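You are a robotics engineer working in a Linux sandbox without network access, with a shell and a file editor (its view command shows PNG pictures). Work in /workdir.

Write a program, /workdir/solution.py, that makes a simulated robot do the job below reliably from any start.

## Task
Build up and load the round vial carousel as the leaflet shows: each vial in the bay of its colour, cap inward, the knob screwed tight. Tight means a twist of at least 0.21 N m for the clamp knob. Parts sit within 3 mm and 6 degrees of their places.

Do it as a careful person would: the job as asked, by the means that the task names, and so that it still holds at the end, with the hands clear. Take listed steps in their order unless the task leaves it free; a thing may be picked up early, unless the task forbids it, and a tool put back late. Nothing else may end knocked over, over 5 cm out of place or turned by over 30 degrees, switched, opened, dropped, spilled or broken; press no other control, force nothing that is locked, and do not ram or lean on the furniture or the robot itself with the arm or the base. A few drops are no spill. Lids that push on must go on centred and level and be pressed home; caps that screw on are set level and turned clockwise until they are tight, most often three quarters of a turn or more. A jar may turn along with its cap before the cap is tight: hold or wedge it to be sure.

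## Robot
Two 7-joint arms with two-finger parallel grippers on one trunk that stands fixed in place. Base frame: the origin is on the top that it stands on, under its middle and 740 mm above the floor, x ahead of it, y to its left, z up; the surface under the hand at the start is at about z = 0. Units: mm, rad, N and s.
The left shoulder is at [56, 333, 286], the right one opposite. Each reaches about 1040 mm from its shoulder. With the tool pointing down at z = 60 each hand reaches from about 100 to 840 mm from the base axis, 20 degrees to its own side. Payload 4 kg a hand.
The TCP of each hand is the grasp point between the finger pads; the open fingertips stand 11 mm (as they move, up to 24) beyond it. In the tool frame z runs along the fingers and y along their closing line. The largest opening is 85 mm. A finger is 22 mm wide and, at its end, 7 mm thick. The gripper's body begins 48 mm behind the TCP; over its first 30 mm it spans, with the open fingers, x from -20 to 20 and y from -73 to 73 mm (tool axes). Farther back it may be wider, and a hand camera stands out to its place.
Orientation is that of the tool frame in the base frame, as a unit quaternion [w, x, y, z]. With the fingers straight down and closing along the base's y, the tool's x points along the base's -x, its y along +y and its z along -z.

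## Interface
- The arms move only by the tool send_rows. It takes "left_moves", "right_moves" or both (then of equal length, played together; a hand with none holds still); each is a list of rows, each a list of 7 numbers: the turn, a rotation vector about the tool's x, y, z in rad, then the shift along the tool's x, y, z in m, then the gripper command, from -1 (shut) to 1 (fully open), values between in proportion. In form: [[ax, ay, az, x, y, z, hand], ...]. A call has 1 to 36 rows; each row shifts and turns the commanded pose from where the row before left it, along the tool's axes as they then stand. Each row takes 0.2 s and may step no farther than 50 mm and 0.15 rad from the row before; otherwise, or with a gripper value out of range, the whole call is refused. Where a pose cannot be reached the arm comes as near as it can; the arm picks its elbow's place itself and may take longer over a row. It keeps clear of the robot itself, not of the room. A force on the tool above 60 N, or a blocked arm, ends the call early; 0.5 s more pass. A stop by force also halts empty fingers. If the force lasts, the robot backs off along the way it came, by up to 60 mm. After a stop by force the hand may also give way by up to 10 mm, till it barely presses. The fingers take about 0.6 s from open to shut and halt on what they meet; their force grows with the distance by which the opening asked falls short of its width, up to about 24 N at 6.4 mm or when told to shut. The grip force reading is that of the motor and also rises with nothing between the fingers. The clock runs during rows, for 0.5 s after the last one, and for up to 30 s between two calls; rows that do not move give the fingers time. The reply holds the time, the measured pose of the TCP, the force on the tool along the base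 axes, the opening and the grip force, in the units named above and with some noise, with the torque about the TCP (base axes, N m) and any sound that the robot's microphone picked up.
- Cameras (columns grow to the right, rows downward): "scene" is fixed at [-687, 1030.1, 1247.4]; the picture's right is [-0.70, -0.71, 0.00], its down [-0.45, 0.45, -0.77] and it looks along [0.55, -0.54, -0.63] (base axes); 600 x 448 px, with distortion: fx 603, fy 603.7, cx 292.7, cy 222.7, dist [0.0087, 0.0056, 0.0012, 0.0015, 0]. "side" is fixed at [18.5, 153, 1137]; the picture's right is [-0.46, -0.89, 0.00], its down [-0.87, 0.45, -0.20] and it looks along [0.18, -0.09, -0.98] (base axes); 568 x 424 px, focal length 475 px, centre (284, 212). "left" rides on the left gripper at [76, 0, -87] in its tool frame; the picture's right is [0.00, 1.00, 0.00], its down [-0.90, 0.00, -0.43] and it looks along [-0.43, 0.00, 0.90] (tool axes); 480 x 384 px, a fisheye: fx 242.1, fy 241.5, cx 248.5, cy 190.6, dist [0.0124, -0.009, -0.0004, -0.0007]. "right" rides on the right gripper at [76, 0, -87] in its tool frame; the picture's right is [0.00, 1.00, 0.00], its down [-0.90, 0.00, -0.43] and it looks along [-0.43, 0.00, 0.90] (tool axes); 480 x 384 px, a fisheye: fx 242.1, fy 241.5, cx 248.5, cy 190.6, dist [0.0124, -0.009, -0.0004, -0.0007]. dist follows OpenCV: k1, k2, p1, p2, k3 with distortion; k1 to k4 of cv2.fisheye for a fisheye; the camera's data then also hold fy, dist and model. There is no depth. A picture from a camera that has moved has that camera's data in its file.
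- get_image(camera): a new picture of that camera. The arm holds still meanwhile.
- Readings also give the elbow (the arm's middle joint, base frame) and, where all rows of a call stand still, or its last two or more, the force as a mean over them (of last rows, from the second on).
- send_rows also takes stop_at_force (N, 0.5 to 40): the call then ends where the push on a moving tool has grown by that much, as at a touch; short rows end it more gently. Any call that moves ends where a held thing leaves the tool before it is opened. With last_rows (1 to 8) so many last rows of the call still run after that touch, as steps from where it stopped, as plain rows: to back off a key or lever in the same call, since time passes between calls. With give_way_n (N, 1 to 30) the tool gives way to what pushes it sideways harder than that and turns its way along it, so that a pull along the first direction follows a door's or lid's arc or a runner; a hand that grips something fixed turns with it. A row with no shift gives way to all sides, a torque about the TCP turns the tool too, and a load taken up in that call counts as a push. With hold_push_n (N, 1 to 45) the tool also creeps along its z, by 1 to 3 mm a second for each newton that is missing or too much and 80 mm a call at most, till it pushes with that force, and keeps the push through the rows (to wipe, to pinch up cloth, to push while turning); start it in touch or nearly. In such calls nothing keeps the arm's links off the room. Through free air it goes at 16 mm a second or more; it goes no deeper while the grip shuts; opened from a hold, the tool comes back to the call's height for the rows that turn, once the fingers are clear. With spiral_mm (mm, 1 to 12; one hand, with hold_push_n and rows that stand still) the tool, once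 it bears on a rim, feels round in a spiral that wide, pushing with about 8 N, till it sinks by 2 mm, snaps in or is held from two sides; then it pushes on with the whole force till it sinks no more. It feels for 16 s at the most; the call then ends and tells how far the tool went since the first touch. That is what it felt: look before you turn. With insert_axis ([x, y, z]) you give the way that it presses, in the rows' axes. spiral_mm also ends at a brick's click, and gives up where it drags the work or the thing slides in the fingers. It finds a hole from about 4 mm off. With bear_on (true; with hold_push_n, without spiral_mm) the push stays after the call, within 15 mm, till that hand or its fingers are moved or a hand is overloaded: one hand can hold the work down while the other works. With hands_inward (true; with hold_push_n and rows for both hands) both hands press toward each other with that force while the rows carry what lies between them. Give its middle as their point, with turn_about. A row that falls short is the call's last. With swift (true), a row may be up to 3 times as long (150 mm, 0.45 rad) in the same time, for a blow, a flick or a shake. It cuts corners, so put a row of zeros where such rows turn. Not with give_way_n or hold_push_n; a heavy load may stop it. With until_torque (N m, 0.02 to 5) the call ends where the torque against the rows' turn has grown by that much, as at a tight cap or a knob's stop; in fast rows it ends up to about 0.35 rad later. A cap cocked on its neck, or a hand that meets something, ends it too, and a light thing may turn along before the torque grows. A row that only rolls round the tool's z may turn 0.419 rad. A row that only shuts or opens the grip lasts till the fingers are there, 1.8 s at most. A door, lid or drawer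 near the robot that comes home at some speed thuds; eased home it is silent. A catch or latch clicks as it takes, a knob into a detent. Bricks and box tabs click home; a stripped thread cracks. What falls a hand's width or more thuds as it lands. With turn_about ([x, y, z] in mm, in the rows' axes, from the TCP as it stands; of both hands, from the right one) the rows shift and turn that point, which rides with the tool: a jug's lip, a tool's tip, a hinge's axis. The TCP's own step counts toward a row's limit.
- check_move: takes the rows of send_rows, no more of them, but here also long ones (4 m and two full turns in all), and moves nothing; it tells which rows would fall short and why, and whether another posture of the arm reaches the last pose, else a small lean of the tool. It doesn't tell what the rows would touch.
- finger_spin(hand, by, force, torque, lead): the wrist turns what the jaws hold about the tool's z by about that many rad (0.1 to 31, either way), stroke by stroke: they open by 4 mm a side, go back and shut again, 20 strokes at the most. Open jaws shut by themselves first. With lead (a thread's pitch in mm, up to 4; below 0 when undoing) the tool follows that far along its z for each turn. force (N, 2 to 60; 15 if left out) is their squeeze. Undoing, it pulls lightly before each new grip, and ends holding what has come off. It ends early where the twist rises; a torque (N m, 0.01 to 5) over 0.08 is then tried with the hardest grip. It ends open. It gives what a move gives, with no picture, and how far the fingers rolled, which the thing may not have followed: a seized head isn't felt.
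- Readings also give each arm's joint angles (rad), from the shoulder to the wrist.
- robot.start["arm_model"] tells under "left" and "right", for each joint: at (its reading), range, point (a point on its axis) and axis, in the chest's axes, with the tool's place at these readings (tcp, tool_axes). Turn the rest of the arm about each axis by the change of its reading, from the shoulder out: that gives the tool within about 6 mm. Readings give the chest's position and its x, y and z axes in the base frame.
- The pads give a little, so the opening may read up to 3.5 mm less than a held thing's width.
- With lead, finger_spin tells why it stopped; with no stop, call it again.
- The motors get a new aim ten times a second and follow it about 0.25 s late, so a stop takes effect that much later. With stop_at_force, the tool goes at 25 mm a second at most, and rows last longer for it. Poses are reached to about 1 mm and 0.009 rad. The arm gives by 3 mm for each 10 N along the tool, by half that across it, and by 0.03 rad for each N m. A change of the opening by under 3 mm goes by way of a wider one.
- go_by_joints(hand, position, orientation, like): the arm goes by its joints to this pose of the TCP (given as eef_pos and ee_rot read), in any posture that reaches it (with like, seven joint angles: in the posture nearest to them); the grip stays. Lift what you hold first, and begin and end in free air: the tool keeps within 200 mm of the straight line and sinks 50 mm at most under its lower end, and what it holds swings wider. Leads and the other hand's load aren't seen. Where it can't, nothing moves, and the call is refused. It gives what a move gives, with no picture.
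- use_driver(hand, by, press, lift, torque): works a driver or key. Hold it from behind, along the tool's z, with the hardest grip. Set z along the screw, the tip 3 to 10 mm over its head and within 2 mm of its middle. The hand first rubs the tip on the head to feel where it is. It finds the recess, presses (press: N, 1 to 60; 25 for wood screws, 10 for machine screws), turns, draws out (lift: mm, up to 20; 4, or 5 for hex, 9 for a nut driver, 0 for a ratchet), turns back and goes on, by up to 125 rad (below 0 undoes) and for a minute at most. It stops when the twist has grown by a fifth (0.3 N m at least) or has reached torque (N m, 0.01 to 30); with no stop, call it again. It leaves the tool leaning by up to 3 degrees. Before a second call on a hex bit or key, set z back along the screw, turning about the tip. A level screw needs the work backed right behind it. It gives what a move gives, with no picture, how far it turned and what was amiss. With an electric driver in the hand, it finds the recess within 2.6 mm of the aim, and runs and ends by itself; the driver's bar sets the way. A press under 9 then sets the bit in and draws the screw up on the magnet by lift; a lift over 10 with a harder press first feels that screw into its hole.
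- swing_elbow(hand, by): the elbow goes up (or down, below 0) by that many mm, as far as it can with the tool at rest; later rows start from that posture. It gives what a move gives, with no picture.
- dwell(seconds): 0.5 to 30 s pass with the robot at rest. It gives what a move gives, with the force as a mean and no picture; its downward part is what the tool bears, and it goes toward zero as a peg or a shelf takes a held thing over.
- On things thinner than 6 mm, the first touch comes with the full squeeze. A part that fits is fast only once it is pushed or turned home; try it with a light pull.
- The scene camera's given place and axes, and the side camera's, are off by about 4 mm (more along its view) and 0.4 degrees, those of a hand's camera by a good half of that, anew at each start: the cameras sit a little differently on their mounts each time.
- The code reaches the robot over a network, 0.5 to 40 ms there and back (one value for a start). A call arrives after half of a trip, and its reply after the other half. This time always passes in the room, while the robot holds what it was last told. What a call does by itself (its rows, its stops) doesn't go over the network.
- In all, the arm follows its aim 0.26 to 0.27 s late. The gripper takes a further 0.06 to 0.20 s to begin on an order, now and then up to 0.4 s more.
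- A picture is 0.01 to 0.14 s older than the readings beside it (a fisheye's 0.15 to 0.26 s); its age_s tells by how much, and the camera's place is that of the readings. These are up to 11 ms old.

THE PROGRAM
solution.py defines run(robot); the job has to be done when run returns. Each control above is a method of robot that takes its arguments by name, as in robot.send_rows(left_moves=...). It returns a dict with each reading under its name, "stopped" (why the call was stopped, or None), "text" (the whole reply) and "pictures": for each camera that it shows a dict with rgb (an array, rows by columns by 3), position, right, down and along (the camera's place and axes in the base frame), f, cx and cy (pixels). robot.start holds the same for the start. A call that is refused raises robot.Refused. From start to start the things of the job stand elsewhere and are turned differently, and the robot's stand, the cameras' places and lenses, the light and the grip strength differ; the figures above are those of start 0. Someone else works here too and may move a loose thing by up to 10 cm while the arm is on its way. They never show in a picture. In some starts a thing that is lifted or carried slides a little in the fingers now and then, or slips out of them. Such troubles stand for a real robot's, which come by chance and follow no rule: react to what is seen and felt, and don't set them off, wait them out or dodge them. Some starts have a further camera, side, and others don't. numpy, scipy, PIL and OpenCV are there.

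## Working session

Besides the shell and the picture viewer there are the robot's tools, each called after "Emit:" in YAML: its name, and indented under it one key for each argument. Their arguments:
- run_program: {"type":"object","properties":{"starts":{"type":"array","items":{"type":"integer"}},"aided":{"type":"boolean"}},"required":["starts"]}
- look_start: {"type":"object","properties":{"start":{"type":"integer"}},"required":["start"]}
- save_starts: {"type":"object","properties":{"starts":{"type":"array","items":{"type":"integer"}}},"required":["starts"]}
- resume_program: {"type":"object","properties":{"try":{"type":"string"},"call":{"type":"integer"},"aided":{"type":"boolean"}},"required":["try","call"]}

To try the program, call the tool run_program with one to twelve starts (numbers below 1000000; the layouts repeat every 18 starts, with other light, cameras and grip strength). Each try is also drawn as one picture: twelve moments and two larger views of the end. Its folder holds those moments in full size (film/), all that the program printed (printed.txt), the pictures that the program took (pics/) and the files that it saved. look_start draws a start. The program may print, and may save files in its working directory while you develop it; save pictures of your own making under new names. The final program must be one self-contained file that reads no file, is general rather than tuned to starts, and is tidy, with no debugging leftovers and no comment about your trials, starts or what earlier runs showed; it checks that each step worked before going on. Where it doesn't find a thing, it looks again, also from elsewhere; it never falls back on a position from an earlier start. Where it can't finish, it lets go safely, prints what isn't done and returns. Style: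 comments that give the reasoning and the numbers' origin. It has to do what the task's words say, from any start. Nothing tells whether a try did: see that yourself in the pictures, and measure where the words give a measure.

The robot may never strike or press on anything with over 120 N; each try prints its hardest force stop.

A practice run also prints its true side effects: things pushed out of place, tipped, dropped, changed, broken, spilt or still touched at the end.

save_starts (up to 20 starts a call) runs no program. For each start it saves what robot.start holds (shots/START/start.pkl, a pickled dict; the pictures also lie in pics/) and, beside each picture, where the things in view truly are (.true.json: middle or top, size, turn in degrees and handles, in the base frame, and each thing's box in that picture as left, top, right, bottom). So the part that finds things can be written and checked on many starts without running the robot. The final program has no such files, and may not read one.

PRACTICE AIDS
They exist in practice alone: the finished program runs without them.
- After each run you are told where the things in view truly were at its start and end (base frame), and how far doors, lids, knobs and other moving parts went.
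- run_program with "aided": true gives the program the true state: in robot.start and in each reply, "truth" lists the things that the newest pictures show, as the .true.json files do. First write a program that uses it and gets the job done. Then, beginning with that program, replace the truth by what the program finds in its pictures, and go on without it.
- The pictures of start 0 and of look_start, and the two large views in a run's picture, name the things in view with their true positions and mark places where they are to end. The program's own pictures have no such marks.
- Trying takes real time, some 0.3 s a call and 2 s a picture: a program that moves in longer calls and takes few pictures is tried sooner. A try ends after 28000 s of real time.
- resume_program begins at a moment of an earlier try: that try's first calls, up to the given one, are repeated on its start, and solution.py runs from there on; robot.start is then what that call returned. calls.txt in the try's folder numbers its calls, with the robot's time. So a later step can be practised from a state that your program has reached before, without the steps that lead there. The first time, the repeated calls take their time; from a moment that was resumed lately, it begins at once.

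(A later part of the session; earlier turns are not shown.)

```bash
cd /workdir; cat prog/f_xfallen.py prog/g_cell.py
```

```text
# ---------------------------------------------------------------------------------------------
# Finding a part that has fallen and may lie any way
# ---------------------------------------------------------------------------------------------

LEVELS = np.arange(3.0, 100, 6.0)  # the heights at which edges are looked for
BINS = 12                          # the directions that are told apart
TUMBLED = (3.0, 3.0, 4.0, 0.15, 0.15, 0.1)  # how far such a part may be from where it is first guessed
FOUND = 0.5  # the least rating that counts as found


def freshness(view, known, solids):
    """A picture that is 1, except on the edges of what is known: an edge there tells nothing."""
    mask, rows = np.ones(view.image.shape[:2], np.float32), visible(known, np.eye(4), view, solids)
    ends = view.project(rows[:, None, :3] + rows[:, None, 3:6] * [[-2.5], [2.5]])
    cv2.polylines(mask, np.round(ends).astype(np.int32), False, 0, 2)
    return mask


def evidence(kind, views, masks, plan, solids):
    """How well the views agree on a new edge, for each direction, level and every second place of
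    the plan. One more entry after the directions tells how well they agree on the kind's shade."""
    directions = np.array(circle(1, BINS), np.float32).T
    volume = []
    for places in map(plan.at, LEVELS):
        layers, coarse = [], places[::2, ::2]
        for view, mask in zip(views, masks):
            pixels = view.project(places)
            edges = np.maximum(edge_field(sample(view.image, pixels), 0.6)[..., :2] @ directions, 0)
            edges = cv2.dilate(np.minimum(edges, 0.5 + 0.5 * sample(mask, pixels)[..., None]), None)[::2, ::2]
            layer = np.dstack([edges, kind.likeness(view.shade(coarse), upright=False)])
            layers.append(np.where(view.sees(coarse, margin=3)[..., None], layer, 0.3))
        doubters = np.sort(layers, 0)[:(len(views) + 1) // 2]
        volume.append(doubters.mean(0) * (distance_to(solids, coarse) > -3)[..., None])
    return np.moveaxis(np.array(volume), -1, 0)


def attitudes(kind):
    """The ways a part can be tipped, about 15 degrees apart, less those that look the same."""
    for tilt in np.arange(7 if kind in (STOP, COLLAR, SPIDER) else 13) * PI / 12:
        if kind.axle:
            yield turn("y", tilt - PI / 2 * (kind.axle == "x"))
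        else:
            count = max(1, 4 * round(6 * math.sin(tilt)) // kind.ways)
            yield from turn("y", tilt) @ turn("z", np.arange(count) * 2 * PI / kind.ways / count)


def propose_fallen(kind, volume, plan, count):
    """The poses that have the most evidence. The part's outline from above is laid over the
    volume at every place at once, by adding up shifted copies of the volume."""
    cell = np.array([LEVELS[1] - LEVELS[0], 2 * plan.step, 2 * plan.step])
    edges = placed(shift(*-kind.middle), np.unique(kind.edges, axis=0))
    reach = length(edges[:, :3]).max()
    pad = np.ceil(reach / cell).astype(int) + 1
    volume = np.pad(np.round(100 * volume).astype(np.int16), [(0, 0), *zip(pad, pad)])
    shape, strides = volume.shape[1:], np.array(volume.strides[1:]) // volume.itemsize
    volume, first = volume.reshape(BINS + 1, -1), pad @ strides
    yaws = np.linspace(0, 2 * PI, math.ceil(PI * reach / plan.step / 1.5), endpoint=False)
    found = []
    for attitude in attitudes(kind):
        rows = placed(attitude, edges)
        start = first + max(0, int(-rows[:, 2].min() / cell[0] - 1)) * strides[0]  # not through the table
        rows = rows[facing(rows, np.array([0, 0, 400.0])) & (np.abs(rows[:, 5]) < 0.8)]
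        extent = len(np.unique(np.round(rows[:, :2] / 6), axis=0))  # a long outline is rarely met by chance
        rows = rows[::len(rows) // 40 + 1]
        inside = carry(attitude, kind.core - kind.middle)[np.linspace(0, len(kind.core) - 1, 10).astype(int)]
        places = carry(turn("z", yaws), np.r_[rows[:, :3], inside])[..., [2, 0, 1]]
        offsets = np.round(places / cell).astype(int) @ strides + start
        bins = np.round((np.arctan2(rows[:, 4], -rows[:, 3]) - yaws[:, None]) / PI * BINS).astype(int) % BINS
        bins = np.c_[bins, np.full((len(yaws), len(inside)), BINS)]
        for yaw, *terms in zip(yaws, bins, offsets):
            score = np.zeros(volume.shape[1] - first - start, np.int16)
            for entry, offset in zip(*terms):
                score += volume[entry, offset:offset + len(score)]
            z, x, y = (np.unravel_index(start + score.argmax(), shape) - pad) * cell + (LEVELS[0], *plan.corner)
            found.append(((score.max() / bins.shape[1] - 40) * math.sqrt(extent), (x, y, yaw, z), attitude))
    poses, outlines, marks = [], [], kind.edges[::len(kind.edges) // 12, :3]
    for _, place, attitude in sorted(found, key=lambda entry: -entry[0]):
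        pose = flat(*place) @ attitude @ shift(*-kind.middle)
        outline = carry(pose @ kind.likes, marks)
        if all(length(outline - other).mean(-1).min() > 8 for other in outlines):
            poses.append(pose)
            outlines.append(outline[0])
        if len(poses) == count:
            break
    return poses


def rating_of(kind, pose, views, masks, solids):
    """The share of a part's outline that lies on new edges; less if it is short or the shade is wrong."""
    hits, count, core, likeness = 0.0, 8.0 * len(views), carry(pose, kind.core), [0.0]
    for view, mask in zip(views, masks):
        rows = placed(pose, visible(np.unique(kind.edges, axis=0), pose, view, solids))
        if len(rows):
            wanted, (pixels, _, found) = view.project(rows[:, :3]), view.edges(rows, 1.25)
            fresh = 0.15 + 0.85 * sample(mask, wanted)
            hits, count = hits + fresh[found & (length(pixels - wanted) < 0.8)].sum(), count + fresh.sum()
        likeness += list(kind.likeness(view.shade(core), upright=False)[view.sees(core, solids)])
    return hits / count * min(1.0, 1.3 * np.mean(likeness))


def laid_flat(kind, pose, solids):
    """The pose with the nearest face level and resting on what is under it, if there is one nearby."""
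    axis = pose[:3, np.abs(pose[2, :3]).argmax()]
    tip = np.cross(axis * np.sign(axis[2]), (0, 0, 1))
    tip *= math.asin(length(tip)) / (length(tip) + 1e-9)
    pose = about(carry(pose, kind.middle[None])[0], twist(np.r_[0, 0, 0, tip])) @ pose
    rises = np.arange(-6, 6, 0.1)
    free = distance_to(solids, carry(pose, kind.edges[:, :3]) + rises[:, None, None] * (0, 0, 1)).min(1) > -0.05
    return shift(z=rises[free.argmax()]) @ pose if free[-1] and not free[0] else None


def fit_fallen(kind, pose, views, masks, solids):
    """Fit a part in all six freedoms; gives its rating and its pose. Pictures tell a tilt only to
    about 5 degrees, so the part is taken to lie flat if that looks nearly as good."""
    for reach in (4.0, 2.0):  # twice, since the first fit may bring other edges into sight
        pose = refine(np.unique(kind.edges, axis=0), pose, views, solids, TUMBLED, reach=reach)[0]
    fits = [(rating_of(kind, pose, views, masks, solids), pose)]
    pose = laid_flat(kind, pose, solids)
    if pose is not None:
        pose = refine(kind.edges, pose, views, solids)[0]
        fits.append((1.12 * rating_of(kind, pose, views, masks, solids), pose))
    return max(fits, key=lambda fit: fit[0])


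def right_way_up(kind, pose):
    """Of the poses that look the same, the most upright. End stops and the collar have no top or bottom."""
    flips = about(kind.middle, turn("x", np.array([0, PI * (kind in (STOP, COLLAR))])))
    return max((pose @ flip @ like for flip in flips for like in kind.likes), key=lambda same: same[2, 2])


# ---------------------------------------------------------------------------------------------
# The two arms over the table: looking round and getting about
# ---------------------------------------------------------------------------------------------

# What each hand looks at first: (ahead of the disc, to the hand's own side of it), from how far,
# and which way the camera faces. The three views of the disc from three sides calibrate it.
SURVEY = [((0, 0), 240, 0), ((170, 200), 330, 0), ((60, 270), 330, PI / 2), ((0, 0), 240, PI / 2),
          ((-200, 100), 330, PI), ((-200, 330), 330, PI), ((0, 0), 240, PI)]
ALL_ROUND = np.arange(12) * PI / 6


class Cell:
    """The robot and what it knows of the table."""

    def __init__(self, robot):
        readings = dict(robot.start)
        self.robot = robot
        self.arms = [Arm(robot, side, readings) for side in ("right", "left")]
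        self.disc, self.corner = None, None
        self.steps = leaflet_steps()
        self.fixed, self.things, self.views = list(MAST), [], []
        self.cradle = []  # the vials' places in it

    def other(self, arm):
        return self.arms[1 - self.arms.index(arm)]

    def loose(self, kind):
        return [thing for thing in self.things if thing.kind is kind and not thing.seat]

    def open_seats(self):
        return [seat for step in self.steps for seat in step if all(thing.seat is not seat for thing in self.things)]

    def due(self):
        """The open seats of the first step that isn't done."""
        seats = self.open_seats()
        return next(([seat for seat in seats if seat in step] for step in self.steps if set(step) & set(seats)), [])

    def missing(self):
        return [kind for kind in PARTS if sum(thing.kind is kind for thing in self.things) < kind.count]

    def is_new(self, part):
        return all(length(part.middle - thing.middle) > 6 for thing in self.things if thing.kind is part.kind)

    def solids(self, but=None):
        """Everything but the arms, what they hold, and one more thing."""
        absent = [but] + [arm.load for arm in self.arms]
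        return (self.fixed + moved(self.disc, [DISC_SOLID, POST_SOLID])
                + [solid for pose in self.cradle for solid in moved(pose, [CRADLE_SOLID])]
                + [solid for thing in self.things if thing not in absent for solid in thing.solids()])

    def set_disc(self, pose):
        self.disc = pose
        for thing in self.things:
            if thing.seat:
                thing.pose = pose @ thing.seat.pose

    def go(self, arm, joints, solids=()):
        other = self.other(arm)
        way = joints is not None and arm.route(joints, self.solids() + other.solids(other.joints) + list(solids))
        if not way:
            raise Trouble(f"the {arm.side} arm has no free way")
        for stop in way:
            arm.swing(stop)

    def park(self, arm):
        if not arm.is_parked:
            self.go(arm, arm.parked)

    def look_at(self, arm, point, distance, yaws, lean=0.0):
        """A view of a point from about straight above, or None if this arm can't get one."""
        other = self.other(arm)
        solids, postures = self.solids() + other.solids(other.parked), []
        for pitch, yaw in product((0, 0.3, -0.3, 0.6), yaws):
            hand = pointing(yaw, lean + pitch)
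            eye = point - distance * hand[:3, :3] @ (-0.2, 0, 0.98)  # this keeps the fingers out of sight
            joints = posture(arm.side, shift(*eye) @ hand @ shift(*-CAMERA_AT))
            if (joints is not None and arm.clearance(joints, solids, arm.width)[0] > 20
                    and not hidden(MAST + column_of(arm.side), point[None], eye, 10)[0]):
                postures.append((8 * abs(pitch) + length(joints - arm.joints), joints))
        for _, joints in sorted(postures, key=lambda choice: choice[0])[:3]:
            with attempt():
                self.park(other)
                self.go(arm, joints)
                return arm.look()
        return None

    def plan_round(self, middle, reach, step=2.0):
        """A plan of the table within reach of a point."""
        high = np.minimum(middle[:2] + reach, self.corner)
        return Plan((max(middle[0] - reach, 0), high[0]), (middle[1] - reach, high[1]), step)

    def orient(self):
        """Find the disc and the furniture before anything moves."""
        pictures = dict(self.robot.start["pictures"])
        for _ in range(3):
            views = [View(picture) for picture in pictures.values()]
            self.disc = guess_disc(views)
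            if self.disc is not None:
                break
            pictures = {name: self.robot.get_image(camera=name)["pictures"][name] for name in pictures}
        else:
            raise Trouble("the disc is nowhere to be seen")
        for view in views:
            view.table = table_shade([view], self.disc)
        self.corner, solids = furniture(views)
        self.fixed += solids

    def survey(self):
        """Look over the whole work place with both hands, and calibrate their cameras."""
        known = self.fixed
        # Until it has been seen, the table may be covered 85 mm high, with a leaflet all along its back.
        slope = shift(self.corner[0] - 230) @ turn("y", 0.6)
        self.fixed = known + [box((-3000, 3000), (-3000, 3000), (0, 85)),
                              box((0, 200), (-3000, 3000), (0, 325), frame=slope)]
        for arm in self.arms:
            side = MIRROR[arm.side]
            views = [self.look_at(arm, self.disc[:3, 3] + (x, side * y, 0), distance,
                                  side * yaw + np.array([0, -0.4, 0.4])) for (x, y), distance, yaw in SURVEY]
            views = [view for view in views if view]
            arm.mount, self.disc = calibrate(views, self.disc)
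            arm.table = table_shade(views, self.disc)
            for view in views:
                view.table = arm.table
            self.views += views
        self.fixed = known

    def add(self, kind, views, plan):
        things = [Thing(kind, pose) for pose in find(kind, views, plan, self.solids())]
        self.things += things
        return things

    def add_rack(self, views, plan):
        """The rack, and the fins that stand in its slots, each whichever way round it is."""
        for rack in self.add(RACK, views, plan):
            for slot in RACK_SLOTS:
                fits = [locate(FIN, rack.pose @ slot @ way, views, 3, 0, rack.solids()) for way in RACK.likes]
                pose, rating = max(fits, key=lambda fit: fit[1])
                if rating > SURE and FIN in self.missing() and self.is_new(Thing(FIN, pose)):
                    self.things.append(Thing(FIN, pose))

    def take_stock(self):
        """Find everything in the survey's views, the large and the distinct things first."""
        coarse, fine = (self.plan_round(self.disc[:3, 3], 480, step) for step in (4.0, 2.0))
        if not self.add(LEAFLET, self.views, coarse):
            raise Trouble("the leaflet, which the arms have to keep clear of, was not found")
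        self.add_rack(self.views, coarse)
        self.cradle = [vial.pose for kind in VIALS.values() for vial in self.add(kind, self.views, fine)]
        for kind in (SPIDER, COLLAR, STOP, KNOB):
            self.add(kind, self.views, fine)
        self.look_again([])

    def views_of(self, point, distance=240):
        """Slanting views of a place from up to four sides, by whichever arm can get them."""
        views = []
        for arm in sorted(self.arms, key=lambda arm: length(shoulder_of(arm.side) - point) + 100 * arm.is_parked):
            for yaw in np.arange(4) * PI / 2:
                view = self.look_at(arm, point, distance, yaw + np.array([0, 0.4, -0.4]), lean=0.2)
                views += [view] if view else []
            if len(views) > 2:
                break
        return views

    def masks(self, views, but=None):
        """For each view, where it shows no edge of what is known."""
        known = [placed(self.disc, np.r_[DISC_EDGES, DISC_SLOTS])]
        known += [placed(thing.pose, rows) for thing in self.things if thing is not but
                  for rows in [thing.kind.edges] + [RACK_LINES] * (thing.kind is RACK)]
        return [freshness(view, np.vstack(known), self.solids(but)) for view in views]

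    def spot(self, kind, views, place, likely):
        """The rating and the pose of the best match for a part near a place, however it lies.
        A part stands in a slot or a seat, or at a `likely` pose, far more often than by chance."""
        plan, masks, solids = self.plan_round(place, 130, 1.5), self.masks(views), self.solids()
        likely = likely + [self.disc @ seat.pose for seat in self.open_seats() if seat.kind is kind]
        likely += [rack.pose @ slot @ way for rack in self.loose(RACK) for slot in RACK_SLOTS
                   for way in RACK.likes if kind is FIN]
        guesses = [(1.2, pose) for pose in likely if apart(pose, shift(*place)) < 160]
        guesses += [(1.0, pose) for pose in propose_fallen(kind, evidence(kind, views, masks, plan, solids), plan, 14)]
        best = (0.0, None)
        for weight, guess in guesses:
            rating, pose = fit_fallen(kind, guess, views, masks, solids)
            if weight * rating > best[0] and self.is_new(Thing(kind, pose)):
                best = (weight * rating, pose)
        return best

    def look_round(self, place, likely):
        """Look for the missing parts at one place, and a second time right at any that seems to be there."""
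        views = self.views_of(place)
        if len(views) < 2:
            return
        if length(place - self.disc[:3, 3]) < 220:
            self.see_disc(views)
        if FIN in self.missing() and not self.loose(RACK):
            self.add_rack(views, self.plan_round(place, 260, 4.0))
        for kind in self.missing():
            rating, pose = self.spot(kind, views, place, likely.get(kind, []))
            if rating > FOUND - 0.1:
                middle = Thing(kind, pose).middle
                close = self.views_of(middle, 200) or views
                rating, pose = self.spot(kind, close, middle, [pose])
            if rating > FOUND:
                self.add_fallen(Thing(kind, right_way_up(kind, pose), fallen=True))

    def add_fallen(self, part):
        """A part may also have fallen right into a seat that is due; only the knob is then not done."""
        self.things.append(part)
        for seat in self.due():
            if seat.kind is part.kind is not KNOB and part.sits_at(self.disc @ seat.pose):
                part.seat, part.fallen, part.pose = seat, False, self.disc @ seat.pose

    def forget(self, part, with_holder):
        """Forget a part, and perhaps its holder with all that is in it. Gives where that holder was."""
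        self.things.remove(part)
        if not with_holder or part.fallen or part.kind is not FIN:
            return []
        racks = self.loose(RACK)
        self.things = [t for t in self.things if t.kind not in (FIN, RACK) or t.seat or t.fallen]
        return [rack.middle for rack in racks]

    def inspect(self):
        """Look at the disc from all sides, and make sure that each part on it sits in its seat."""
        views = self.views_of(self.disc[:3, 3])
        self.see_disc(views)

    def look_again(self, places, likely=None):
        """Look for the missing parts, first at the given places and then all over the work place.
        `likely` gives, for a kind, the poses that its part may have."""
        everywhere = [self.disc[:3, 3] + (x, y, 0) for x in (0, -190, 170) for y in (100, -100, 290, -290)]
        everywhere.sort(key=lambda place: length(place - places[0]) if places else 0)
        for place in places + everywhere:
            if self.missing():
                self.look_round(place * (1, 1, 0), likely or {})

    def see_disc(self, views, span=5.0):
        """The disc is loose, and any push may shift or turn it; so it is measured again and again."""
        solids = [solid for thing in self.things if thing.seat for solid in thing.solids()]
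        solids += [solid for arm in self.arms if arm.load
                   for solid in moved(arm.tool @ arm.held, arm.load.kind.solids)]
        yaws = np.linspace(-span, span, 11) / 100
        pose, _ = search(DISC_EDGES, self.disc, views, span, span / 5, yaws, solids)
        # The arm's own height is off by up to 1 mm, which must not pass for a shift of the disc.
        pose, share, count = refine(DISC_EDGES, pose, views, solids, slack=(3, 3, 0.7, 0, 0, 0.1))
        if share > 0.5 and count > 40:
            self.set_disc(flat(*pose[:2, 3], yaw_of(pose)))
        return share > 0.5 and count > 40

    def find_disc(self):
        views = self.views_of(self.disc[:3, 3], 330)
        guess = guess_disc(views) if views else None
        if guess is not None:
            self.disc = guess
        if guess is None or not (self.see_disc(views, 12.0) and self.see_disc(views)):
            raise Trouble("the disc was not found again")
```

```bash
cd /workdir; cat prog/h_plan.py
```

```text
# ---------------------------------------------------------------------------------------------
# Choosing the arms and the grips
# ---------------------------------------------------------------------------------------------

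HOVER = 70.0    # from this far back along its fingers, a hand has the part in the middle of its picture
CARRY = 66.0    # a carried part's foot passes 11 mm over the seated fins and end stops
RELEASE = 0.6   # of the gap: a vial is let go with the fingers 1.6 mm from the fins


@dataclass
class Leg:
    """One hand's turn with a part. It takes it where it lies, or else from the other hand, which
    holds it out at the pose `place`."""
    arm: Arm
    grip: Grip
    place: np.ndarray = None


@dataclass
class Move:
    """How one part gets to its seat, in which it ends turned by `like`, which leaves it looking
    the same. A move without a seat sets it down at a `spot`, to be taken anew."""
    cost: float
    part: Thing
    legs: list
    seat: Seat = None
    like: np.ndarray = field(default_factory=shift)
    spot: np.ndarray = None


def lift_of(part):
    """How far a part is lifted before it is carried; one that lies on others has to clear those."""
    return max(CARRY - part.lowest, 35.0)


def room_between(grips):
    """For each pair of grips on one part, the distance between two open hands in them."""
    balls = np.array([hand_balls(grip.opening) for grip in grips])
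    places = carry(np.array([grip.pose for grip in grips]), balls[..., :3])
    radii = balls[0, :, 3]
    return np.array([(cdist(places.reshape(-1, 3), one).reshape(len(grips), len(radii), -1)
                      - radii - radii[:, None]).min((1, 2)) for one in places])


class Planner:
    def __init__(self, cell):
        self.cell = cell
        self.spoilt = []  # the arms and their tools' poses in moves that went wrong

    def failed(self, move, pose):
        """Note a move that went wrong, whose part had lain at the pose."""
        first, last = move.legs[0], move.legs[-1]
        end = self.cell.disc @ move.seat.pose @ inverse(move.like) if move.seat else move.spot
        self.spoilt += [(first.arm, pose @ first.grip.pose), (last.arm, end @ last.grip.pose)]
        self.spoilt += [(leg.arm, leg.place @ leg.grip.pose) for leg in move.legs[1:]]

    def penalty(self, arm, tool):
        """A tool pose that has failed once is avoided, and one that has failed twice is given up."""
        count = sum(one is arm and gap_between(tool, pose) < 10 for one, pose in self.spoilt)
        return 1.5 * count if count < 2 else np.inf

    def efforts(self, part, pose, grips, lift, spread=1.0):
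        """How awkward it is to hold the part at a pose, for each arm and grip; infinite where the
        arm can't, or would touch something on the way in or out. The fingers open by the share
        `spread` of their gap."""
        cell, table = self.cell, np.full((2, len(grips)), np.inf)
        beside = MAST + [s for thing in cell.things for s in thing.solids()
                         if not thing.seat and thing is not part and thing.kind is not RACK]
        for a, arm in enumerate(cell.arms):
            other = cell.other(arm).solids(cell.other(arm).parked)
            solids = cell.solids(part)
            for g, grip in enumerate(grips):
                tool, opening = pose @ grip.pose, grip.width + spread * grip.gap
                lean = math.acos(np.clip(-tool[2, 2], -1, 1))
                if lean > 1.0:
                    continue
                ends = [posture(arm.side, end) for end in (tool @ shift(z=-HOVER), tool, shift(z=lift) @ tool)]
                if any(end is None for end in ends) or np.abs(np.diff(ends, axis=0)).max() > 0.7:
                    continue
                way = np.r_[np.linspace(ends[0], ends[1], 4), np.linspace(ends[1], ends[2], 3)[1:]]
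                # The fingertips reach farther as they shut; their last millimetre is felt.
                if arm.clearance(ends[1], solids, grip.width)[0] < -1:
                    continue
                elbow_room = arm.clearance(way, other, opening).min() - 5
                if min(arm.clearance(way, solids, opening).min(), elbow_room) > 0.5:
                    room = min(arm.clearance(way, beside, opening).min(), elbow_room / 3)
                    limits = np.maximum(np.abs(ends) - JOINT_RANGE + 0.15, 0).max()
                    table[a, g] = grip.cost + lean + max(0, 15 - room) / 8 + 4 * limits + self.penalty(arm, tool)
        return table

    def taking(self, part, grips):
        return self.efforts(part, part.pose, grips, lift_of(part))

    def putting(self, part, seat):
        grips = part.kind.plain_grips
        table = self.efforts(part, self.cell.disc @ seat.pose, grips, seat.above - seat.pose[2, 3], RELEASE)
        if part.kind is KNOB:
            table[:, KNOB.ways:] = np.inf  # it is screwed on about the hand's own axis
        return table

    def direct(self, part, seat, taking, putting):
        """The easiest plain grip that serves at both ends. A part that looks the same from several
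        sides may go into its seat any of these ways round."""
        grips = part.kind.plain_grips
        sides = len(grips) // len(PITCHES)
        same = np.kron(np.eye(len(PITCHES)), np.ones((sides, sides)) if part.kind.ways > 1 else np.eye(sides))
        total = taking[:, :, None] + putting[:, None, :] + np.where(same, 0, np.inf)
        for a, arm in enumerate(self.cell.arms):
            total[a] += 0.3 * arm.is_parked  # changing arms takes time
        a, taken, put = np.unravel_index(total.argmin(), total.shape)
        like = grips[taken].pose @ inverse(grips[put].pose)
        return Move(total.min(), part, [Leg(self.cell.arms[a], grips[taken])], seat, like)

    def spots(self, part, attitude=np.eye(4)):
        """Poses in which a part can be set down, tipped as in `attitude`. They are on the bare table,
        first where both arms are at ease, 400 mm from their bases. A vial would roll there, so it
        goes back into the cradle."""
        cell, kind = self.cell, part.kind
        others = [solid for thing in cell.things if thing is not part for solid in thing.solids()]
        if kind.axle == "x":
            return [pose @ like for pose in cell.cradle for like in kind.likes
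                    if distance_to(others, pose[:3, 3]) > 20]
        places = cell.plan_round(cell.disc[:3, 3], 340, 25.0).at(0).reshape(-1, 3)
        reach = length(kind.edges[:, :2]).max() + 15
        free = bare(cell.views, places[:, None] + [(*p, 0) for r in (reach / 3, reach) for p in circle(r, 12)])
        room = distance_to(others + moved(cell.disc, [DISC_SOLID]) + MAST, places) - reach
        ease = sum(np.abs(length(places[:, :2] - shoulder_of(side)[:2]) - 400) for side in MIRROR)
        pose = attitude @ shift(*-kind.middle)
        pose = shift(z=-Thing(kind, pose).lowest) @ pose
        return [flat(*places[k, :2], yaw) @ pose for k in np.argsort(ease - 5 * np.minimum(room, 20))
                if free[k].all() and room[k] > 0 for yaw in ALL_ROUND[::3]][:120]

    def by_way_of_table(self, part, seat, putting):
        """A move to a spot from which the part can be taken straight to its seat, or None."""
        kind, moves = part.kind, []
        grips = [grip for grip in kind.plain_grips + kind.odd_grips if grip.pose[2, 2] < -0.6]
        taking = self.taking(part, grips)
        best = [g for g in np.argsort(taking.min(0))[:10] if taking[:, g].min() < np.inf]
        for pose in self.spots(part) if best and kind is not FIN else []:  # a fin would topple
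            total = taking[:, best] + self.efforts(part, pose, [grips[g] for g in best], CARRY)
            if total.min() < np.inf:
                a, k = np.unravel_index(total.argmin(), total.shape)
                onward = self.direct(part, seat, self.efforts(part, pose, kind.plain_grips, CARRY), putting)
                move = Move(total.min() + onward.cost, part, [Leg(self.cell.arms[a], grips[best[k]])], spot=pose)
                moves += [move] if move.cost < np.inf else []
            if len(moves) > 11:
                break
        return min(moves, key=lambda move: move.cost, default=None)

    def meeting(self, part, giver, first, second):
        """A pose at which one arm can hold the part out and the other can take it, or None.
        Each hand comes from its own side, and both lean by as much."""
        taker, solids = self.cell.other(giver), self.cell.solids(part)
        one, two = first.pose[:3, 2], second.pose[:3, 2]
        down = one + two + 0.01 * first.pose[:3, 0]  # hands that face each other get some direction too
        level = Rotation.align_vectors([(0, -MIRROR[giver.side], 0), (0, 0, -1)], [one - two, down / length(down)])[0]
        attitude = twist(np.r_[0, 0, 0, level.as_rotvec()]) @ shift(*-part.kind.middle)
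        leans = (0, 0.5, -0.5) if length(down) > 0.5 else np.arange(6) * PI / 3
        choices = []
        for x, y, z, yaw, lean in product((300, 400), (0, 120, -120), (140, 200), (0, 0.5, -0.5), leans):
            place = flat(x, y, yaw, z) @ turn("y", lean) @ attitude
            ways = [[posture(arm.side, place @ grip.pose @ shift(z=-back)) for back in (0, HOVER)]
                    for arm, grip in ((giver, first), (taker, second))]
            if all(end is not None for way in ways for end in way) and np.abs(np.diff(ways, axis=1)).max() < 0.5:
                limits = min((JOINT_RANGE - np.abs(ways)).min(), 0.3)
                straight = max(0, 0.4 - np.abs(np.array(ways)[..., 5]).min())  # a straight wrist has to whirl
                choices.append((z / 100 + abs(y) / 400 + abs(yaw) / 2 - 4 * limits + 4 * straight
                                + 2 * self.penalty(taker, place @ second.pose), place, ways))
        for _, place, (giving, taking) in sorted(choices, key=lambda choice: choice[0]):
            if (giver.clearance(giving, solids, first.opening).min() > 20
                    and taker.clearance(taking, solids, second.opening).min() > 20
                    and taker.clearance(taking[1], giver.solids(giving[0]), second.opening)[0] > 12
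                    and giver.clearance(giving[1], taker.solids(taking[0]), first.opening)[0] > 12):
                return place
        return None

    def relay(self, part, seat, putting):
        """A move on which the hands pass the part on till one has it in a grip that seats it, or
        None. It is the cheapest way through a net whose knots are an arm with a grip."""
        kind, arms = part.kind, self.cell.arms
        ends = [(like, g) for like in kind.likes for g in np.flatnonzero(np.isfinite(putting).any(0))]
        grips = [replace(kind.plain_grips[g], pose=like @ kind.plain_grips[g].pose) for like, g in ends]
        grips += kind.odd_grips
        taking = self.taking(part, grips)
        kept = [g for g, grip in enumerate(grips) if grip.cost <= 0.5 or np.isfinite(taking[:, g]).any()]
        grips, count = [grips[g] for g in kept], len(kept)
        room = room_between(grips)
        passing = 2 + np.maximum(12 - room, 0) / 5 + [np.inf if grip.shallow else grip.cost for grip in grips]
        passing[room < 3] = np.inf
        net = np.full((2 + 2 * count, 2 + 2 * count), np.inf)
        net[0, 2:] = 0.1 + taking[:, kept].ravel()
        net[2:2 + count, 2 + count:] = net[2 + count:, 2:2 + count] = passing
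        for a, (k, (_, g)) in product(range(2), enumerate(ends)):
            net[2 + a * count + k, 1] = 0.1 + putting[a, g]
        for _ in range(25):
            knots = cheapest_way(net)[:-1]
            if not knots:
                return None
            legs = [Leg(arms[(knot - 2) // count], grips[(knot - 2) % count]) for knot in knots]
            for k in range(1, len(legs)):
                legs[k].place = self.meeting(part, legs[k - 1].arm, legs[k - 1].grip, legs[k].grip)
                if legs[k].place is None:
                    net[knots[k - 1], knots[k]] = np.inf
                    break
            else:
                return Move(0.0, part, legs, seat, ends[(knots[-1] - 2) % count][0])
        return None

    def next_move(self, seats, later):
        """The next move towards one of the seats. The parts are shared out over these and the
        `later` seats of their kind, so that no awkward part is left with a seat it can't reach.
        A fallen part goes first, since it may lie in the way."""
        kinds = [seat.kind for seat in seats]
        parts = [thing for thing in self.cell.things if thing.kind in kinds and not thing.seat]
        parts.sort(key=lambda part: not part.fallen)
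        if not parts:
            raise Trouble(f"no {kinds[0].name} was found")
        every = seats + [seat for seat in later if seat.kind in kinds]
        takings = [self.taking(part, part.kind.plain_grips) for part in parts]
        puttings, moves = {}, {}
        costs = np.full((len(parts), len(every)), 99.0)
        for (i, part), (j, seat) in product(enumerate(parts), enumerate(every)):
            if part.kind is seat.kind:
                if j not in puttings:
                    puttings[j] = self.putting(part, seat)
                moves[i, j] = self.direct(part, seat, takings[i], puttings[j])
                costs[i, j] = min(moves[i, j].cost, 50)
        shares = list(zip(*linear_sum_assignment(costs + 0.1 * costs ** 2)))
        for i, j in sorted(moves, key=lambda pair: (not parts[pair[0]].fallen, pair not in shares, costs[pair])):
            if j < len(seats) and np.isfinite(puttings[j]).any():
                wanted = parts[i], seats[j], puttings[j]
                move = moves[i, j] if costs[i, j] < 50 else self.by_way_of_table(*wanted) or self.relay(*wanted)
                if move:
                    return move
        raise Trouble(f"no grip was found for the {parts[0].kind.name}")

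    def free_spot(self, arm):
        """Where an arm can set its load down: upright, or else on the face that looks away from the hand."""
        part, down = arm.load, arm.held[2, :3]
        axis = (np.abs(down) + (0, 0, 0.2)).argmax()
        tip = Rotation.align_vectors([(0, 0, -1)], [np.eye(3)[axis] * np.sign(down[axis])])[0]
        for pose in self.spots(part, twist(np.r_[0, 0, 0, tip.as_rotvec()])):
            if self.efforts(part, pose, [arm.grip], CARRY)[self.cell.arms.index(arm), 0] < np.inf:
                return pose
        raise Trouble(f"there is no room to set the {part.kind.name} down")
```

```bash
cd /workdir; cat prog/i_job.py; cat src/dev_log.py
```

```text
# ---------------------------------------------------------------------------------------------
# The job
# ---------------------------------------------------------------------------------------------

LIGHT, FIRM = 4.0, 7.0  # N: to feel with, and to push home; the loose disc moves at about 8 N sideways
THREAD = 7.0  # mm that the knob goes down on its thread
TIGHT = 0.33  # N m: the 0.21 that is asked for, and half as much again for the reading's error


class Gone(Trouble):
    """A part is not where it was. It is to be looked for at the `places`, and may be at a `likely`
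    pose. If someone has `moved` it, they may have moved its holder too."""

    def __init__(self, why, part, places, likely=(), moved=False):
        super().__init__(f"the {part.kind.name} {why}")
        self.part, self.places, self.likely, self.moved = part, places, list(likely), moved


class Job:
    def __init__(self, robot):
        self.cell = Cell(robot)
        self.planner = Planner(self.cell)

    def sight(self, arm, part):
        """Measure the part from where the hand is."""
        cell, giver, view = self.cell, self.cell.other(arm), arm.look()
        if giver.load:
            fingers = moved(giver.tool, hand_solids(giver.width))
            pose, rating = locate(part.kind, part.pose, [view], 7, 0, fingers, (3, 3, 2, 0.02, 0.02, 0.02), view.pose)
            return pose if rating > SURE else part.pose  # else the other arm's readings have to do
        racks = [solid for rack in cell.loose(RACK) for solid in rack.solids()]
        pose, rating = locate(part.kind, part.pose, [view], 6, 0.1 * (part.kind is not KNOB), racks)
        if rating < 0.75 * SURE:  # so close by, the hand's shadow and its mirror image lower the rating
            raise Gone("is no longer in its place", part, [part.middle], [part.pose], moved=True)
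        return pose

    def close_on(self, arm, part, grip):
        """Look at the part from two distances, and grip it."""
        if abs(arm.opening - grip.opening) > 0.1:
            arm.set_opening(grip.opening)
        self.cell.go(arm, posture(arm.side, part.pose @ grip.pose @ shift(z=-HOVER)))
        outline = carry(inverse(grip.pose), part.kind.edges[:, :3])
        depth = fingertip(grip.opening) - outline[np.abs(outline[:, 0]) < 25, 2].min()  # of the fingers past it
        tool = self.sight(arm, part) @ grip.pose
        if not arm.reaches(tool @ shift(z=-depth - 10), tool):
            raise Trouble(f"the {arm.side} arm can't reach the {part.kind.name} that way")
        try:
            blocked = arm.slide(tool @ shift(z=-depth - 10), pace=12)
            tool = self.sight(arm, part) @ grip.pose
            blocked = blocked or self.reach_in(arm, grip, tool, depth)
            if not blocked:
                arm.grip = grip
                arm.set_opening(0)
            if blocked or not arm.holding:
                arm.set_opening(grip.opening)
                raise Gone("was not caught by the fingers", part, [part.middle], [part.pose])
        except Trouble:
            arm.slide(arm.tool @ shift(z=-HOVER), pace=12)
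            raise
        # The pads centre the part and square it up; only its place along them remains as it was seen.
        off = (inverse(tool) @ arm.tool)[:3, 3]
        arm.load, arm.held = part, shift(-off[0], 0, -off[2]) @ inverse(grip.pose)

    @staticmethod
    def reach_in(arm, grip, tool, depth):
        """Put the open fingers round a part. Tells whether something was in their way.

        For a shallow grip they feel for what the part lies on, and then back off by as much as they
        will grow in shutting.
        """
        if not grip.shallow:
            return arm.slide(tool @ shift(z=-depth - 4), tool, pace=4, stop_at_force=6)
        growth = fingertip(grip.width) - fingertip(grip.opening)
        if not arm.slide(tool @ shift(z=-depth - 4), tool @ shift(z=-2), pace=3, stop_at_force=4):
            arm.slide(tool @ shift(z=growth + 1.5), pace=0.8, stop_at_force=3)
        short = growth - (inverse(tool) @ arm.tool)[2, 3]
        arm.slide(tool @ shift(z=-short - 0.2))
        return short > 4

    def lift(self, arm):
        rest = lift_of(arm.load) - 12
        if arm.slide(shift(z=12) @ arm.aim, pace=4) or arm.slide(shift(z=rest) @ arm.aim, pace=12):
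            raise Trouble(f"the {arm.load.kind.name} could not be lifted")
        self.check_load(arm)

    def hand_over(self, leg):
        cell, giver = self.cell, self.cell.other(leg.arm)
        part = giver.load
        cell.go(giver, posture(giver.side, leg.place @ inverse(giver.held)))
        self.check_load(giver)
        self.close_on(leg.arm, part, leg.grip)
        self.let_go(giver, 1.0)
        cell.park(giver)

    @staticmethod
    def check_load(arm):
        if not arm.holding:
            raise Trouble(f"the {arm.load.kind.name} has slipped")

    def touch_down(self, arm, pose, depth):
        """Lower the held part through a pose till it touches something, `depth` below it at most."""
        tool = pose @ inverse(arm.held)
        arm.slide(shift(z=arm.aim[2, 3] - tool[2, 3]) @ tool, pace=3)
        if not arm.slide(shift(z=9) @ tool, pace=5, stop_at_force=5):  # it may have slid down in the fingers
            arm.slide(shift(z=-depth) @ tool, pace=1.5, stop_at_force=3.5)
        arm.press(LIGHT)
        self.check_load(arm)

    @staticmethod
    def scrape(arm, way, distance):
        """Draw the part over the face that it rests on, till it drops or meets a wall."""
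        start = arm.tool[2, 3]
        for _ in range(math.ceil(distance / 0.8)):
            arm.press(LIGHT, shift(*0.8 * way) @ arm.aim)
            if arm.tool[2, 3] < start - 1.8 or np.dot(arm.reading("ft_force"), way) < -1.3 * LIGHT:
                return True
        return False

    def slot_in(self, arm, goal, rim, short):
        """Put a fin or an end stop into its slot, corner first.

        The slots leave 0.3 mm a side, less than the arm's scatter. So the part is tipped till one
        corner is 4.5 mm the lower, and that is set down beside the slot and `short` of its end.
        Drawn across, the corner drops in; drawn along, the other one follows.
        """
        half = arm.load.kind.solids[0][1][0]
        corner, tip = shift(half), turn("y", 4.5 / (2 * half))
        along = goal[:3, 0]
        across = goal[:3, 1] * np.sign((self.cell.disc[:3, 3] - goal[:3, 3]) @ goal[:3, 1])
        start = shift(*-2 * across - short * along + (0, 0, rim - goal[2, 3])) @ goal
        self.touch_down(arm, start @ corner @ tip @ inverse(corner), 8)
        # The touch tells how far the part has slid down in the fingers.
        slid = (arm.tool @ arm.held @ corner)[2, 3] - rim
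        if slid > 9:
            return False
        arm.held = inverse(arm.tool) @ shift(z=-max(slid, -1.5)) @ arm.tool @ arm.held
        if (slid < -3 or self.scrape(arm, across, 4.5)) and self.scrape(arm, along, 8):
            pivot = arm.held @ corner
            arm.press(LIGHT, arm.aim @ pivot @ inverse(tip) @ inverse(pivot))
            arm.press(FIRM)
        return (arm.tool @ arm.held)[2, 3] < goal[2, 3] + 2.5

    def lay_in(self, arm, goal):
        """Lay a vial into its pocket, which is 2 mm longer. Its cap is set on the pocket's inner
        rim, where there is room to err, and it is drawn outwards till the cap drops by 2.8 mm."""
        self.touch_down(arm, goal @ shift(2.5), 4)
        return (arm.tool @ arm.held)[2, 3] < goal[2, 3] + 10 and self.scrape(arm, -goal[:3, 0], 7)

    def put_over(self, arm, goal, rim):
        """Put the collar or the spider over the post, or the knob on its stud."""
        def height():
            return (arm.tool @ arm.held)[2, 3] - goal[2, 3]

        self.touch_down(arm, shift(z=rim - goal[2, 3]) @ goal, rim - goal[2, 3] + 3)
        if height() > rim - goal[2, 3] + 9:
            return False
        if height() > 2:
            arm.press(FIRM, spiral_mm=3)
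        for _ in range(5):  # where it rubs, it creeps down by about 7 mm a call
            before = height()
            arm.press(FIRM)
            if height() > before - 0.5:
                break
        return height() < 7  # it may have slid down in the fingers by that much

    def lower(self, arm, seat, tries):
        """Lower the held part into its seat. Tells whether it went all the way in."""
        goal = self.cell.disc @ seat.pose
        if seat.kind in (FIN, STOP):  # a second and a third try allow for an error of 3 mm either way
            return self.slot_in(arm, goal, seat.rim, (2.7, 5.7, -0.3)[tries])
        if seat.kind.axle == "x":
            return self.lay_in(arm, goal)
        return self.put_over(arm, shift(z=THREAD * (seat.kind is KNOB)) @ goal, seat.rim)

    @staticmethod
    def let_go(arm, spread=RELEASE):
        arm.load = None
        arm.set_opening(arm.grip.width + spread * arm.grip.gap)
        arm.slide(arm.tool @ shift(z=-25), pace=6)
        arm.slide(arm.aim @ shift(z=25 - HOVER), pace=15)

    def fit(self, arm, seat):
        """Bring the held part over its seat, measure the disc from there, and lower the part."""
        cell = self.cell
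        for tries in range(3):
            over = shift(z=seat.above - seat.pose[2, 3]) @ cell.disc @ seat.pose @ inverse(arm.held)
            if gap_between(over, arm.tool) > 12:
                cell.go(arm, posture(arm.side, over))
            self.check_load(arm)
            if not cell.see_disc([arm.look()]):
                cell.find_disc()
                continue
            if self.lower(arm, seat, tries):
                return
            arm.slide(shift(z=over[2, 3] - arm.tool[2, 3]) @ arm.tool, pace=8)
        raise Trouble(f"the {seat.name} would not go in")

    def set_down(self, arm, pose):
        """Stand the held part on the table. It may have slid in the fingers, so the last 25 mm are felt."""
        part, tool = arm.load, pose @ inverse(arm.held)
        self.cell.park(self.cell.other(arm))
        self.cell.go(arm, posture(arm.side, shift(z=CARRY) @ tool))
        self.check_load(arm)
        arm.slide(shift(z=25) @ tool, pace=12)
        arm.slide(shift(z=-6) @ tool, pace=2, stop_at_force=3.5)
        self.let_go(arm, 1.0)
        part.pose, part.fallen = pose, False

    def carry_out(self, move):
        cell, part, first, arm = self.cell, move.part, move.legs[0], move.legs[-1].arm
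        cell.park(cell.other(first.arm))
        # A knob that is on its stud already may have caught the thread, and must not be pulled.
        in_place = part.kind is KNOB and apart(part.pose, cell.disc) < 3 and part.pose[2, 2] > 0.98
        self.close_on(first.arm, part, first.grip)
        if not in_place:
            self.lift(first.arm)
        for leg in move.legs[1:]:
            self.hand_over(leg)
        arm.held = arm.held @ move.like
        arm.grip = replace(arm.grip, pose=inverse(move.like) @ arm.grip.pose)
        if not move.seat:
            self.set_down(arm, move.spot)
            return
        if not in_place:
            self.fit(arm, move.seat)
        if part.kind is KNOB:
            self.screw_on(arm)
        else:
            self.let_go(arm)
        part.seat, part.fallen = move.seat, False
        cell.set_disc(cell.disc)

    def bracing(self, arm, sweep):
        """The pose in which the other arm's shut fingertips best press on the disc, between two
        bays and leaning away from the hand that turns the knob."""
        cell, holder = self.cell, self.cell.other(arm)
        solids, choices = cell.solids() + arm.solids(arm.joints) + sweep, []
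        for bay, side, lean, yaw in product(BAYS.values(), (55, -55), (0.5, 0.7, -0.5, -0.7), ALL_ROUND):
            corner = 11 * abs(math.sin(lean))  # of the fingertips, which touches first
            place = carry(cell.disc @ bay, np.array([[112.0, side, DISC_TOP + corner]]))[0]
            tool = shift(*place) @ pointing(yaw, lean) @ shift(z=-fingertip(0))
            ends = [posture(holder.side, shift(z=z) @ tool) for z in (6, 45)]
            if all(end is not None for end in ends) and holder.clearance(ends, solids, 0).min() > 2:
                room = holder.clearance(ends, MAST + arm.solids(arm.joints) + sweep, 0).min()
                limits = (JOINT_RANGE - np.abs(ends)).min()
                choices.append((min(room, 40) + 100 * min(limits, 0.3) - 20 * abs(lean), tool))
        return [tool for _, tool in sorted(choices, key=lambda choice: -choice[0])]

    def brace(self, arm):
        """Hold the loose disc down with the other hand, so that it can't turn along with the knob.
        15 N at 125 mm from the middle hold several times the knob's twist by friction."""
        cell, holder = self.cell, self.cell.other(arm)
        axis = shift(*arm.tool[:3, 3])
        sweep = [cylinder(85, (40, 90), axis), cylinder(115, (65, 210), axis)]  # of the turning hand
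        holder.set_opening(0)
        for tool in self.bracing(arm, sweep)[:5]:
            with attempt():
                cell.go(holder, posture(holder.side, shift(z=45) @ tool), sweep)
                holder.slide(shift(z=-4) @ tool, pace=4, stop_at_force=4)
                if abs(holder.tool[2, 3] - tool[2, 3]) < 3:
                    holder.press(15, bear_on=True)
                    return
                holder.slide(shift(z=45) @ tool, pace=8)
        print("The other hand found no place to hold the disc; its weight has to do.")

    def screw_on(self, arm):
        """Turn the knob till the twist says that it is tight, and take both hands away.
        The thread has a pitch of 1.25 mm and takes six turns, of which a call makes two or three."""
        cell, holder, knob = self.cell, self.cell.other(arm), arm.load
        self.brace(arm)
        try:
            for _ in range(6):
                stopped = arm.call("finger_spin", hand=arm.side, by=25, force=20, torque=TIGHT, lead=1.25)["stopped"]
                if stopped:
                    break
        finally:
            arm.aim, holder.aim = arm.tool, holder.tool
            holder.slide(shift(z=45) @ holder.tool, pace=8)
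            self.let_go(arm)
        cell.park(holder)
        if "torque" not in (stopped or ""):
            raise Gone(f"has not come tight: {stopped}", knob, [knob.middle], [knob.pose])

    def empty_hands(self):
        """Set down what a hand still holds. If a hand has lost its part, tell where that may be."""
        for arm in self.cell.arms:
            if arm.load and arm.width > 0.8:
                self.set_down(arm, self.planner.free_spot(arm))
            elif arm.load:
                # It fell somewhere between where it was last known to be held and where the hand is now.
                part, arm.load = arm.load, None
                last, now = part.middle, arm.tool[:3, 3]
                count = 1 + int(length(last - now) / 190)
                places = [last + (now - last) * (k + 0.5) / count for k in range(count)]
                return Gone("slipped out of the fingers", part, places)
        return None

    def recover(self, trouble):
        """Empty the hands, and find again the part whose place is no longer known."""
        for _ in range(3):
            with attempt():
                trouble = self.empty_hands() or trouble
                break
        else:
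            raise Trouble("a hand could not put its part down")
        if isinstance(trouble, Gone):
            holders = self.cell.forget(trouble.part, trouble.moved)
            self.cell.look_again(holders + trouble.places, {trouble.part.kind: trouble.likely})

    def assemble(self):
        """Do the leaflet's steps in their order, and inspect each before the next."""
        cell, troubles = self.cell, 0
        while cell.due():
            seats, done = cell.due(), sum(bool(thing.seat) for thing in cell.things)
            if troubles > 11:
                raise Trouble(f"the {seats[0].name} could not be put in its place")
            if not any(cell.loose(seat.kind) for seat in seats):
                cell.look_again([])
            move = self.planner.next_move(seats, [s for s in cell.open_seats() if s not in seats])
            pose = move.part.pose
            try:
                self.carry_out(move)
            except Trouble as trouble:
                print(f"Trouble: {trouble}")
                self.planner.failed(move, pose)
                self.recover(trouble)
            if not any(seat in cell.open_seats() for seat in seats):
                cell.inspect()
            troubles = troubles + 1 if sum(bool(thing.seat) for thing in cell.things) <= done else 0

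    def finish(self):
        """Leave the hands empty and clear, and tell what isn't done."""
        cell = self.cell
        with attempt():
            self.empty_hands()
        for arm in cell.arms if cell.things else []:
            with attempt():
                cell.park(arm)
        left = [seat.name for seat in cell.open_seats()]
        print(f"Not done: {', '.join(left)}." if left else "The carousel is loaded and its knob is tight.")


def run(robot):
    job = Job(robot)
    try:
        with attempt():
            job.cell.orient()
            job.cell.survey()
            job.cell.take_stock()
            job.assemble()
    finally:
        job.finish()


# ---- development logging ----
import pickle, time, traceback, builtins, functools
np.set_printoptions(precision=1, suppress=True, linewidth=200)
LOG = open('log.txt', 'w')
N = [0, 0.0]
def log(*a):
    LOG.write(' '.join(str(x) for x in a) + '\n'); LOG.flush()
def print(*a):
    builtins.print(f'[{N[0]}]', *a); log('PRINT', *a)
def pz(p): return np.r_[p[:3, 3], np.degrees(yaw_of(p))]
def short(x):
    if isinstance(x, np.ndarray): return (str(pz(x)) + (f'~{np.degrees(np.arccos(np.clip(x[2,2],-1,1))):.0f}' if x[2, 2] < 0.9999 else '')) if x.shape == (4, 4) else str(x) if x.size < 8 else f'arr{x.shape}'
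    if isinstance(x, (Kind, Seat)): return x.name
    if isinstance(x, Thing): return x.kind.name + short(x.pose)
    if isinstance(x, Arm): return x.side
    if isinstance(x, Grip): return f'G(w{x.width} {x.pose[:3,3]} z{x.pose[:3,2]}{" shallow" * x.shallow})'
    if isinstance(x, Leg): return f'{x.arm.side} {short(x.grip)}' + ('' if x.place is None else ' at ' + short(x.place))
    if isinstance(x, Move): return f'Move({short(x.part)} {" >> ".join(short(l) for l in x.legs)} cost {x.cost:.1f} -> {short(x.seat or x.spot)})'
    if isinstance(x, (float, np.floating)): return f'{x:.2f}'
    if isinstance(x, (tuple, list)): return '(' + ' '.join(short(y) for y in x) + ')' if len(x) < 5 else f'list{len(x)}'
    if isinstance(x, (View, Plan, Job, Cell, Planner, dict)): return ''
    return str(x)
class Proxy:
    def __init__(s, r): s.r = r; s.start = r.start; s.Refused = r.Refused
    def __getattr__(s, name):
        def f(**k):
            N[0] += 1
            try: r = getattr(s.r, name)(**k)
            except s.Refused as e: log(f'   #{N[0]} {name} REFUSED {e}'); raise
            side = k.get('hand') or k.get('camera') or ('left' if 'left_moves' in k else 'right')
            o = {a: (len(v) if 'moves' in a else v) for a, v in k.items() if a not in ('position', 'orientation', 'like', 'hand', 'insert_axis')}
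            N[1] = r.get('time', N[1])
            tail = ''
            if name == 'check_move': tail = r['text'][:200].replace('\n', ' | ') if 'fall short' in r['text'] else ''
            elif side in MIRROR and name != 'get_image':
                tail = f"p{np.array(r[side+'_eef_pos'])} F{np.array(r[side+'_ft_force'])} T{np.array(r[side+'_wrist_torque'])*100} w{r[side+'_width']} g{r[side+'_grip_force']}"
                if name == 'finger_spin' or 'hold_push_n' in k or r.get('stopped'): tail += ' | ' + ' | '.join(l for l in r['text'].split('\n') if not l.startswith(('left_', 'right_', 'chest', 'time')))[:400]
                elif 'sound' in r['text']: tail += ' | ' + ' | '.join(l for l in r['text'].split('\n') if 'sound' in l)
            log(f"   #{N[0]} t{N[1]:.0f} {name} {o} {tail}")
            return r
        return f
def trace(owner, name, before=True):
    f = getattr(owner, name) if owner else globals()[name]; static = owner and isinstance(owner.__dict__.get(name), staticmethod)
    @functools.wraps(f)
    def g(*a, **k):
        if before: log(f'> {name}', *[short(x) for x in a])
        t = time.process_time(); r = f(*a, **k)
        if r is not None or not before: log(f'< {name}', *([] if before else [short(x) for x in a[:2]]), '=', short(r), f'cpu{time.process_time()-t:.1f}')
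        return r
    setattr(owner, name, staticmethod(g) if static else g) if owner else globals().__setitem__(name, g)
KINDS = {k.name: k for k in PARTS + [RACK, LEAFLET]}
SHOTS = []
def true_things(readings):
    truth = readings.get('truth') or []
    return truth['things'] if isinstance(truth, dict) else truth
_look = Arm.look
def look(self):
    v = _look(self); v.n = N[0]
    SHOTS.append(dict(n=N[0], side=self.side, mount=self.mount, table=self.table, tool=self.tool, width=self.width, held=self.held, load=self.load and self.load.kind.name, truth=self.readings.get('truth')))
    if self.load:
        c = self.load.middle; t = min(true_things(self.readings), key=lambda t: length(np.array(t['centre']) - c), default=None)
        if t and length(np.array(t['centre']) - c) < 25: log('  HELD', self.load.kind.name, 'off', (np.array(t['centre']) - c) @ self.load.pose[:3, :3], 'tilt', t.get('tilt'), 'yaw', round(t['yaw'] - pz(self.load.pose)[3]) % 90)
    pickle.dump(SHOTS, open('shots.pkl', 'wb'))
    return v
Arm.look = look
STATES = {}
def snapshot(c):
    seats = sum(c.steps, [])
    STATES[N[0]] = dict(disc=c.disc, corner=c.corner, fixed=list(c.fixed), cradle=c.cradle, things=[(t.kind.name, t.pose, seats.index(t.seat) if t.seat else None, t.fallen) for t in c.things],
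                        arms=[(a.aim, a.opening, a.mount, a.table) for a in c.arms])
    pickle.dump(STATES, open('states.pkl', 'wb'))
def restore(c, s):
    seats = sum(c.steps, [])
    c.disc, c.corner, c.fixed, c.cradle = s['disc'], s['corner'], s['fixed'], s['cradle']
    c.things = [Thing(KINDS[n], p, None if k is None else seats[k], f) for n, p, k, f in s['things']]
    for a, v in zip(c.arms, s['arms']): a.aim, a.opening, a.mount, a.table = v
def before(owner, name, hook):
    f = getattr(owner, name)
    def g(*a, **k): hook(*a, **k); return f(*a, **k)
    setattr(owner, name, g)
before(Job, 'carry_out', lambda self, move: (log(f'STATE {N[0]} t{N[1]:.0f}', short(move)), snapshot(self.cell)))
before(Cell, 'look_round', lambda self, *a: snapshot(self))
before(Cell, 'inspect', lambda self, *a: snapshot(self))
def truth_note(self, part):
    t = min(true_things(self.arms[0].readings), key=lambda t: length(np.array(t['centre']) - part.middle), default=None)
    log('FALLEN', short(part), 'middle', part.middle, 'truth', t and (t['name'], t['centre'], t['yaw'], t.get('tilt')))
before(Cell, 'add_fallen', truth_note)
for o, names in ((Job, 'close_on reach_in hand_over lower let_go fit set_down screw_on scrape recover'), (Cell, 'look_round find_disc inspect')):
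    for n in names.split(): trace(o, n)
trace(Cell, 'spot', False)
_assemble = Job.assemble
def assemble(self):
    log('STOCK', len(self.cell.things), *[short(t) for t in self.cell.things]); trace(None, 'locate', False); _assemble(self)
Job.assemble = assemble
_see = Cell.see_disc
def see_disc(self, *a):
    r = _see(self, *a); log('  see_disc', r, pz(self.disc)); return r
Cell.see_disc = see_disc
_run = run
def run(robot):
    t = time.time()
    try: _run(Proxy(robot))
    except Exception: log(traceback.format_exc()); builtins.print(traceback.format_exc()[-600:])
    builtins.print(f'calls {N[0]} robot time {N[1]:.0f} real {time.time()-t:.0f}')
```

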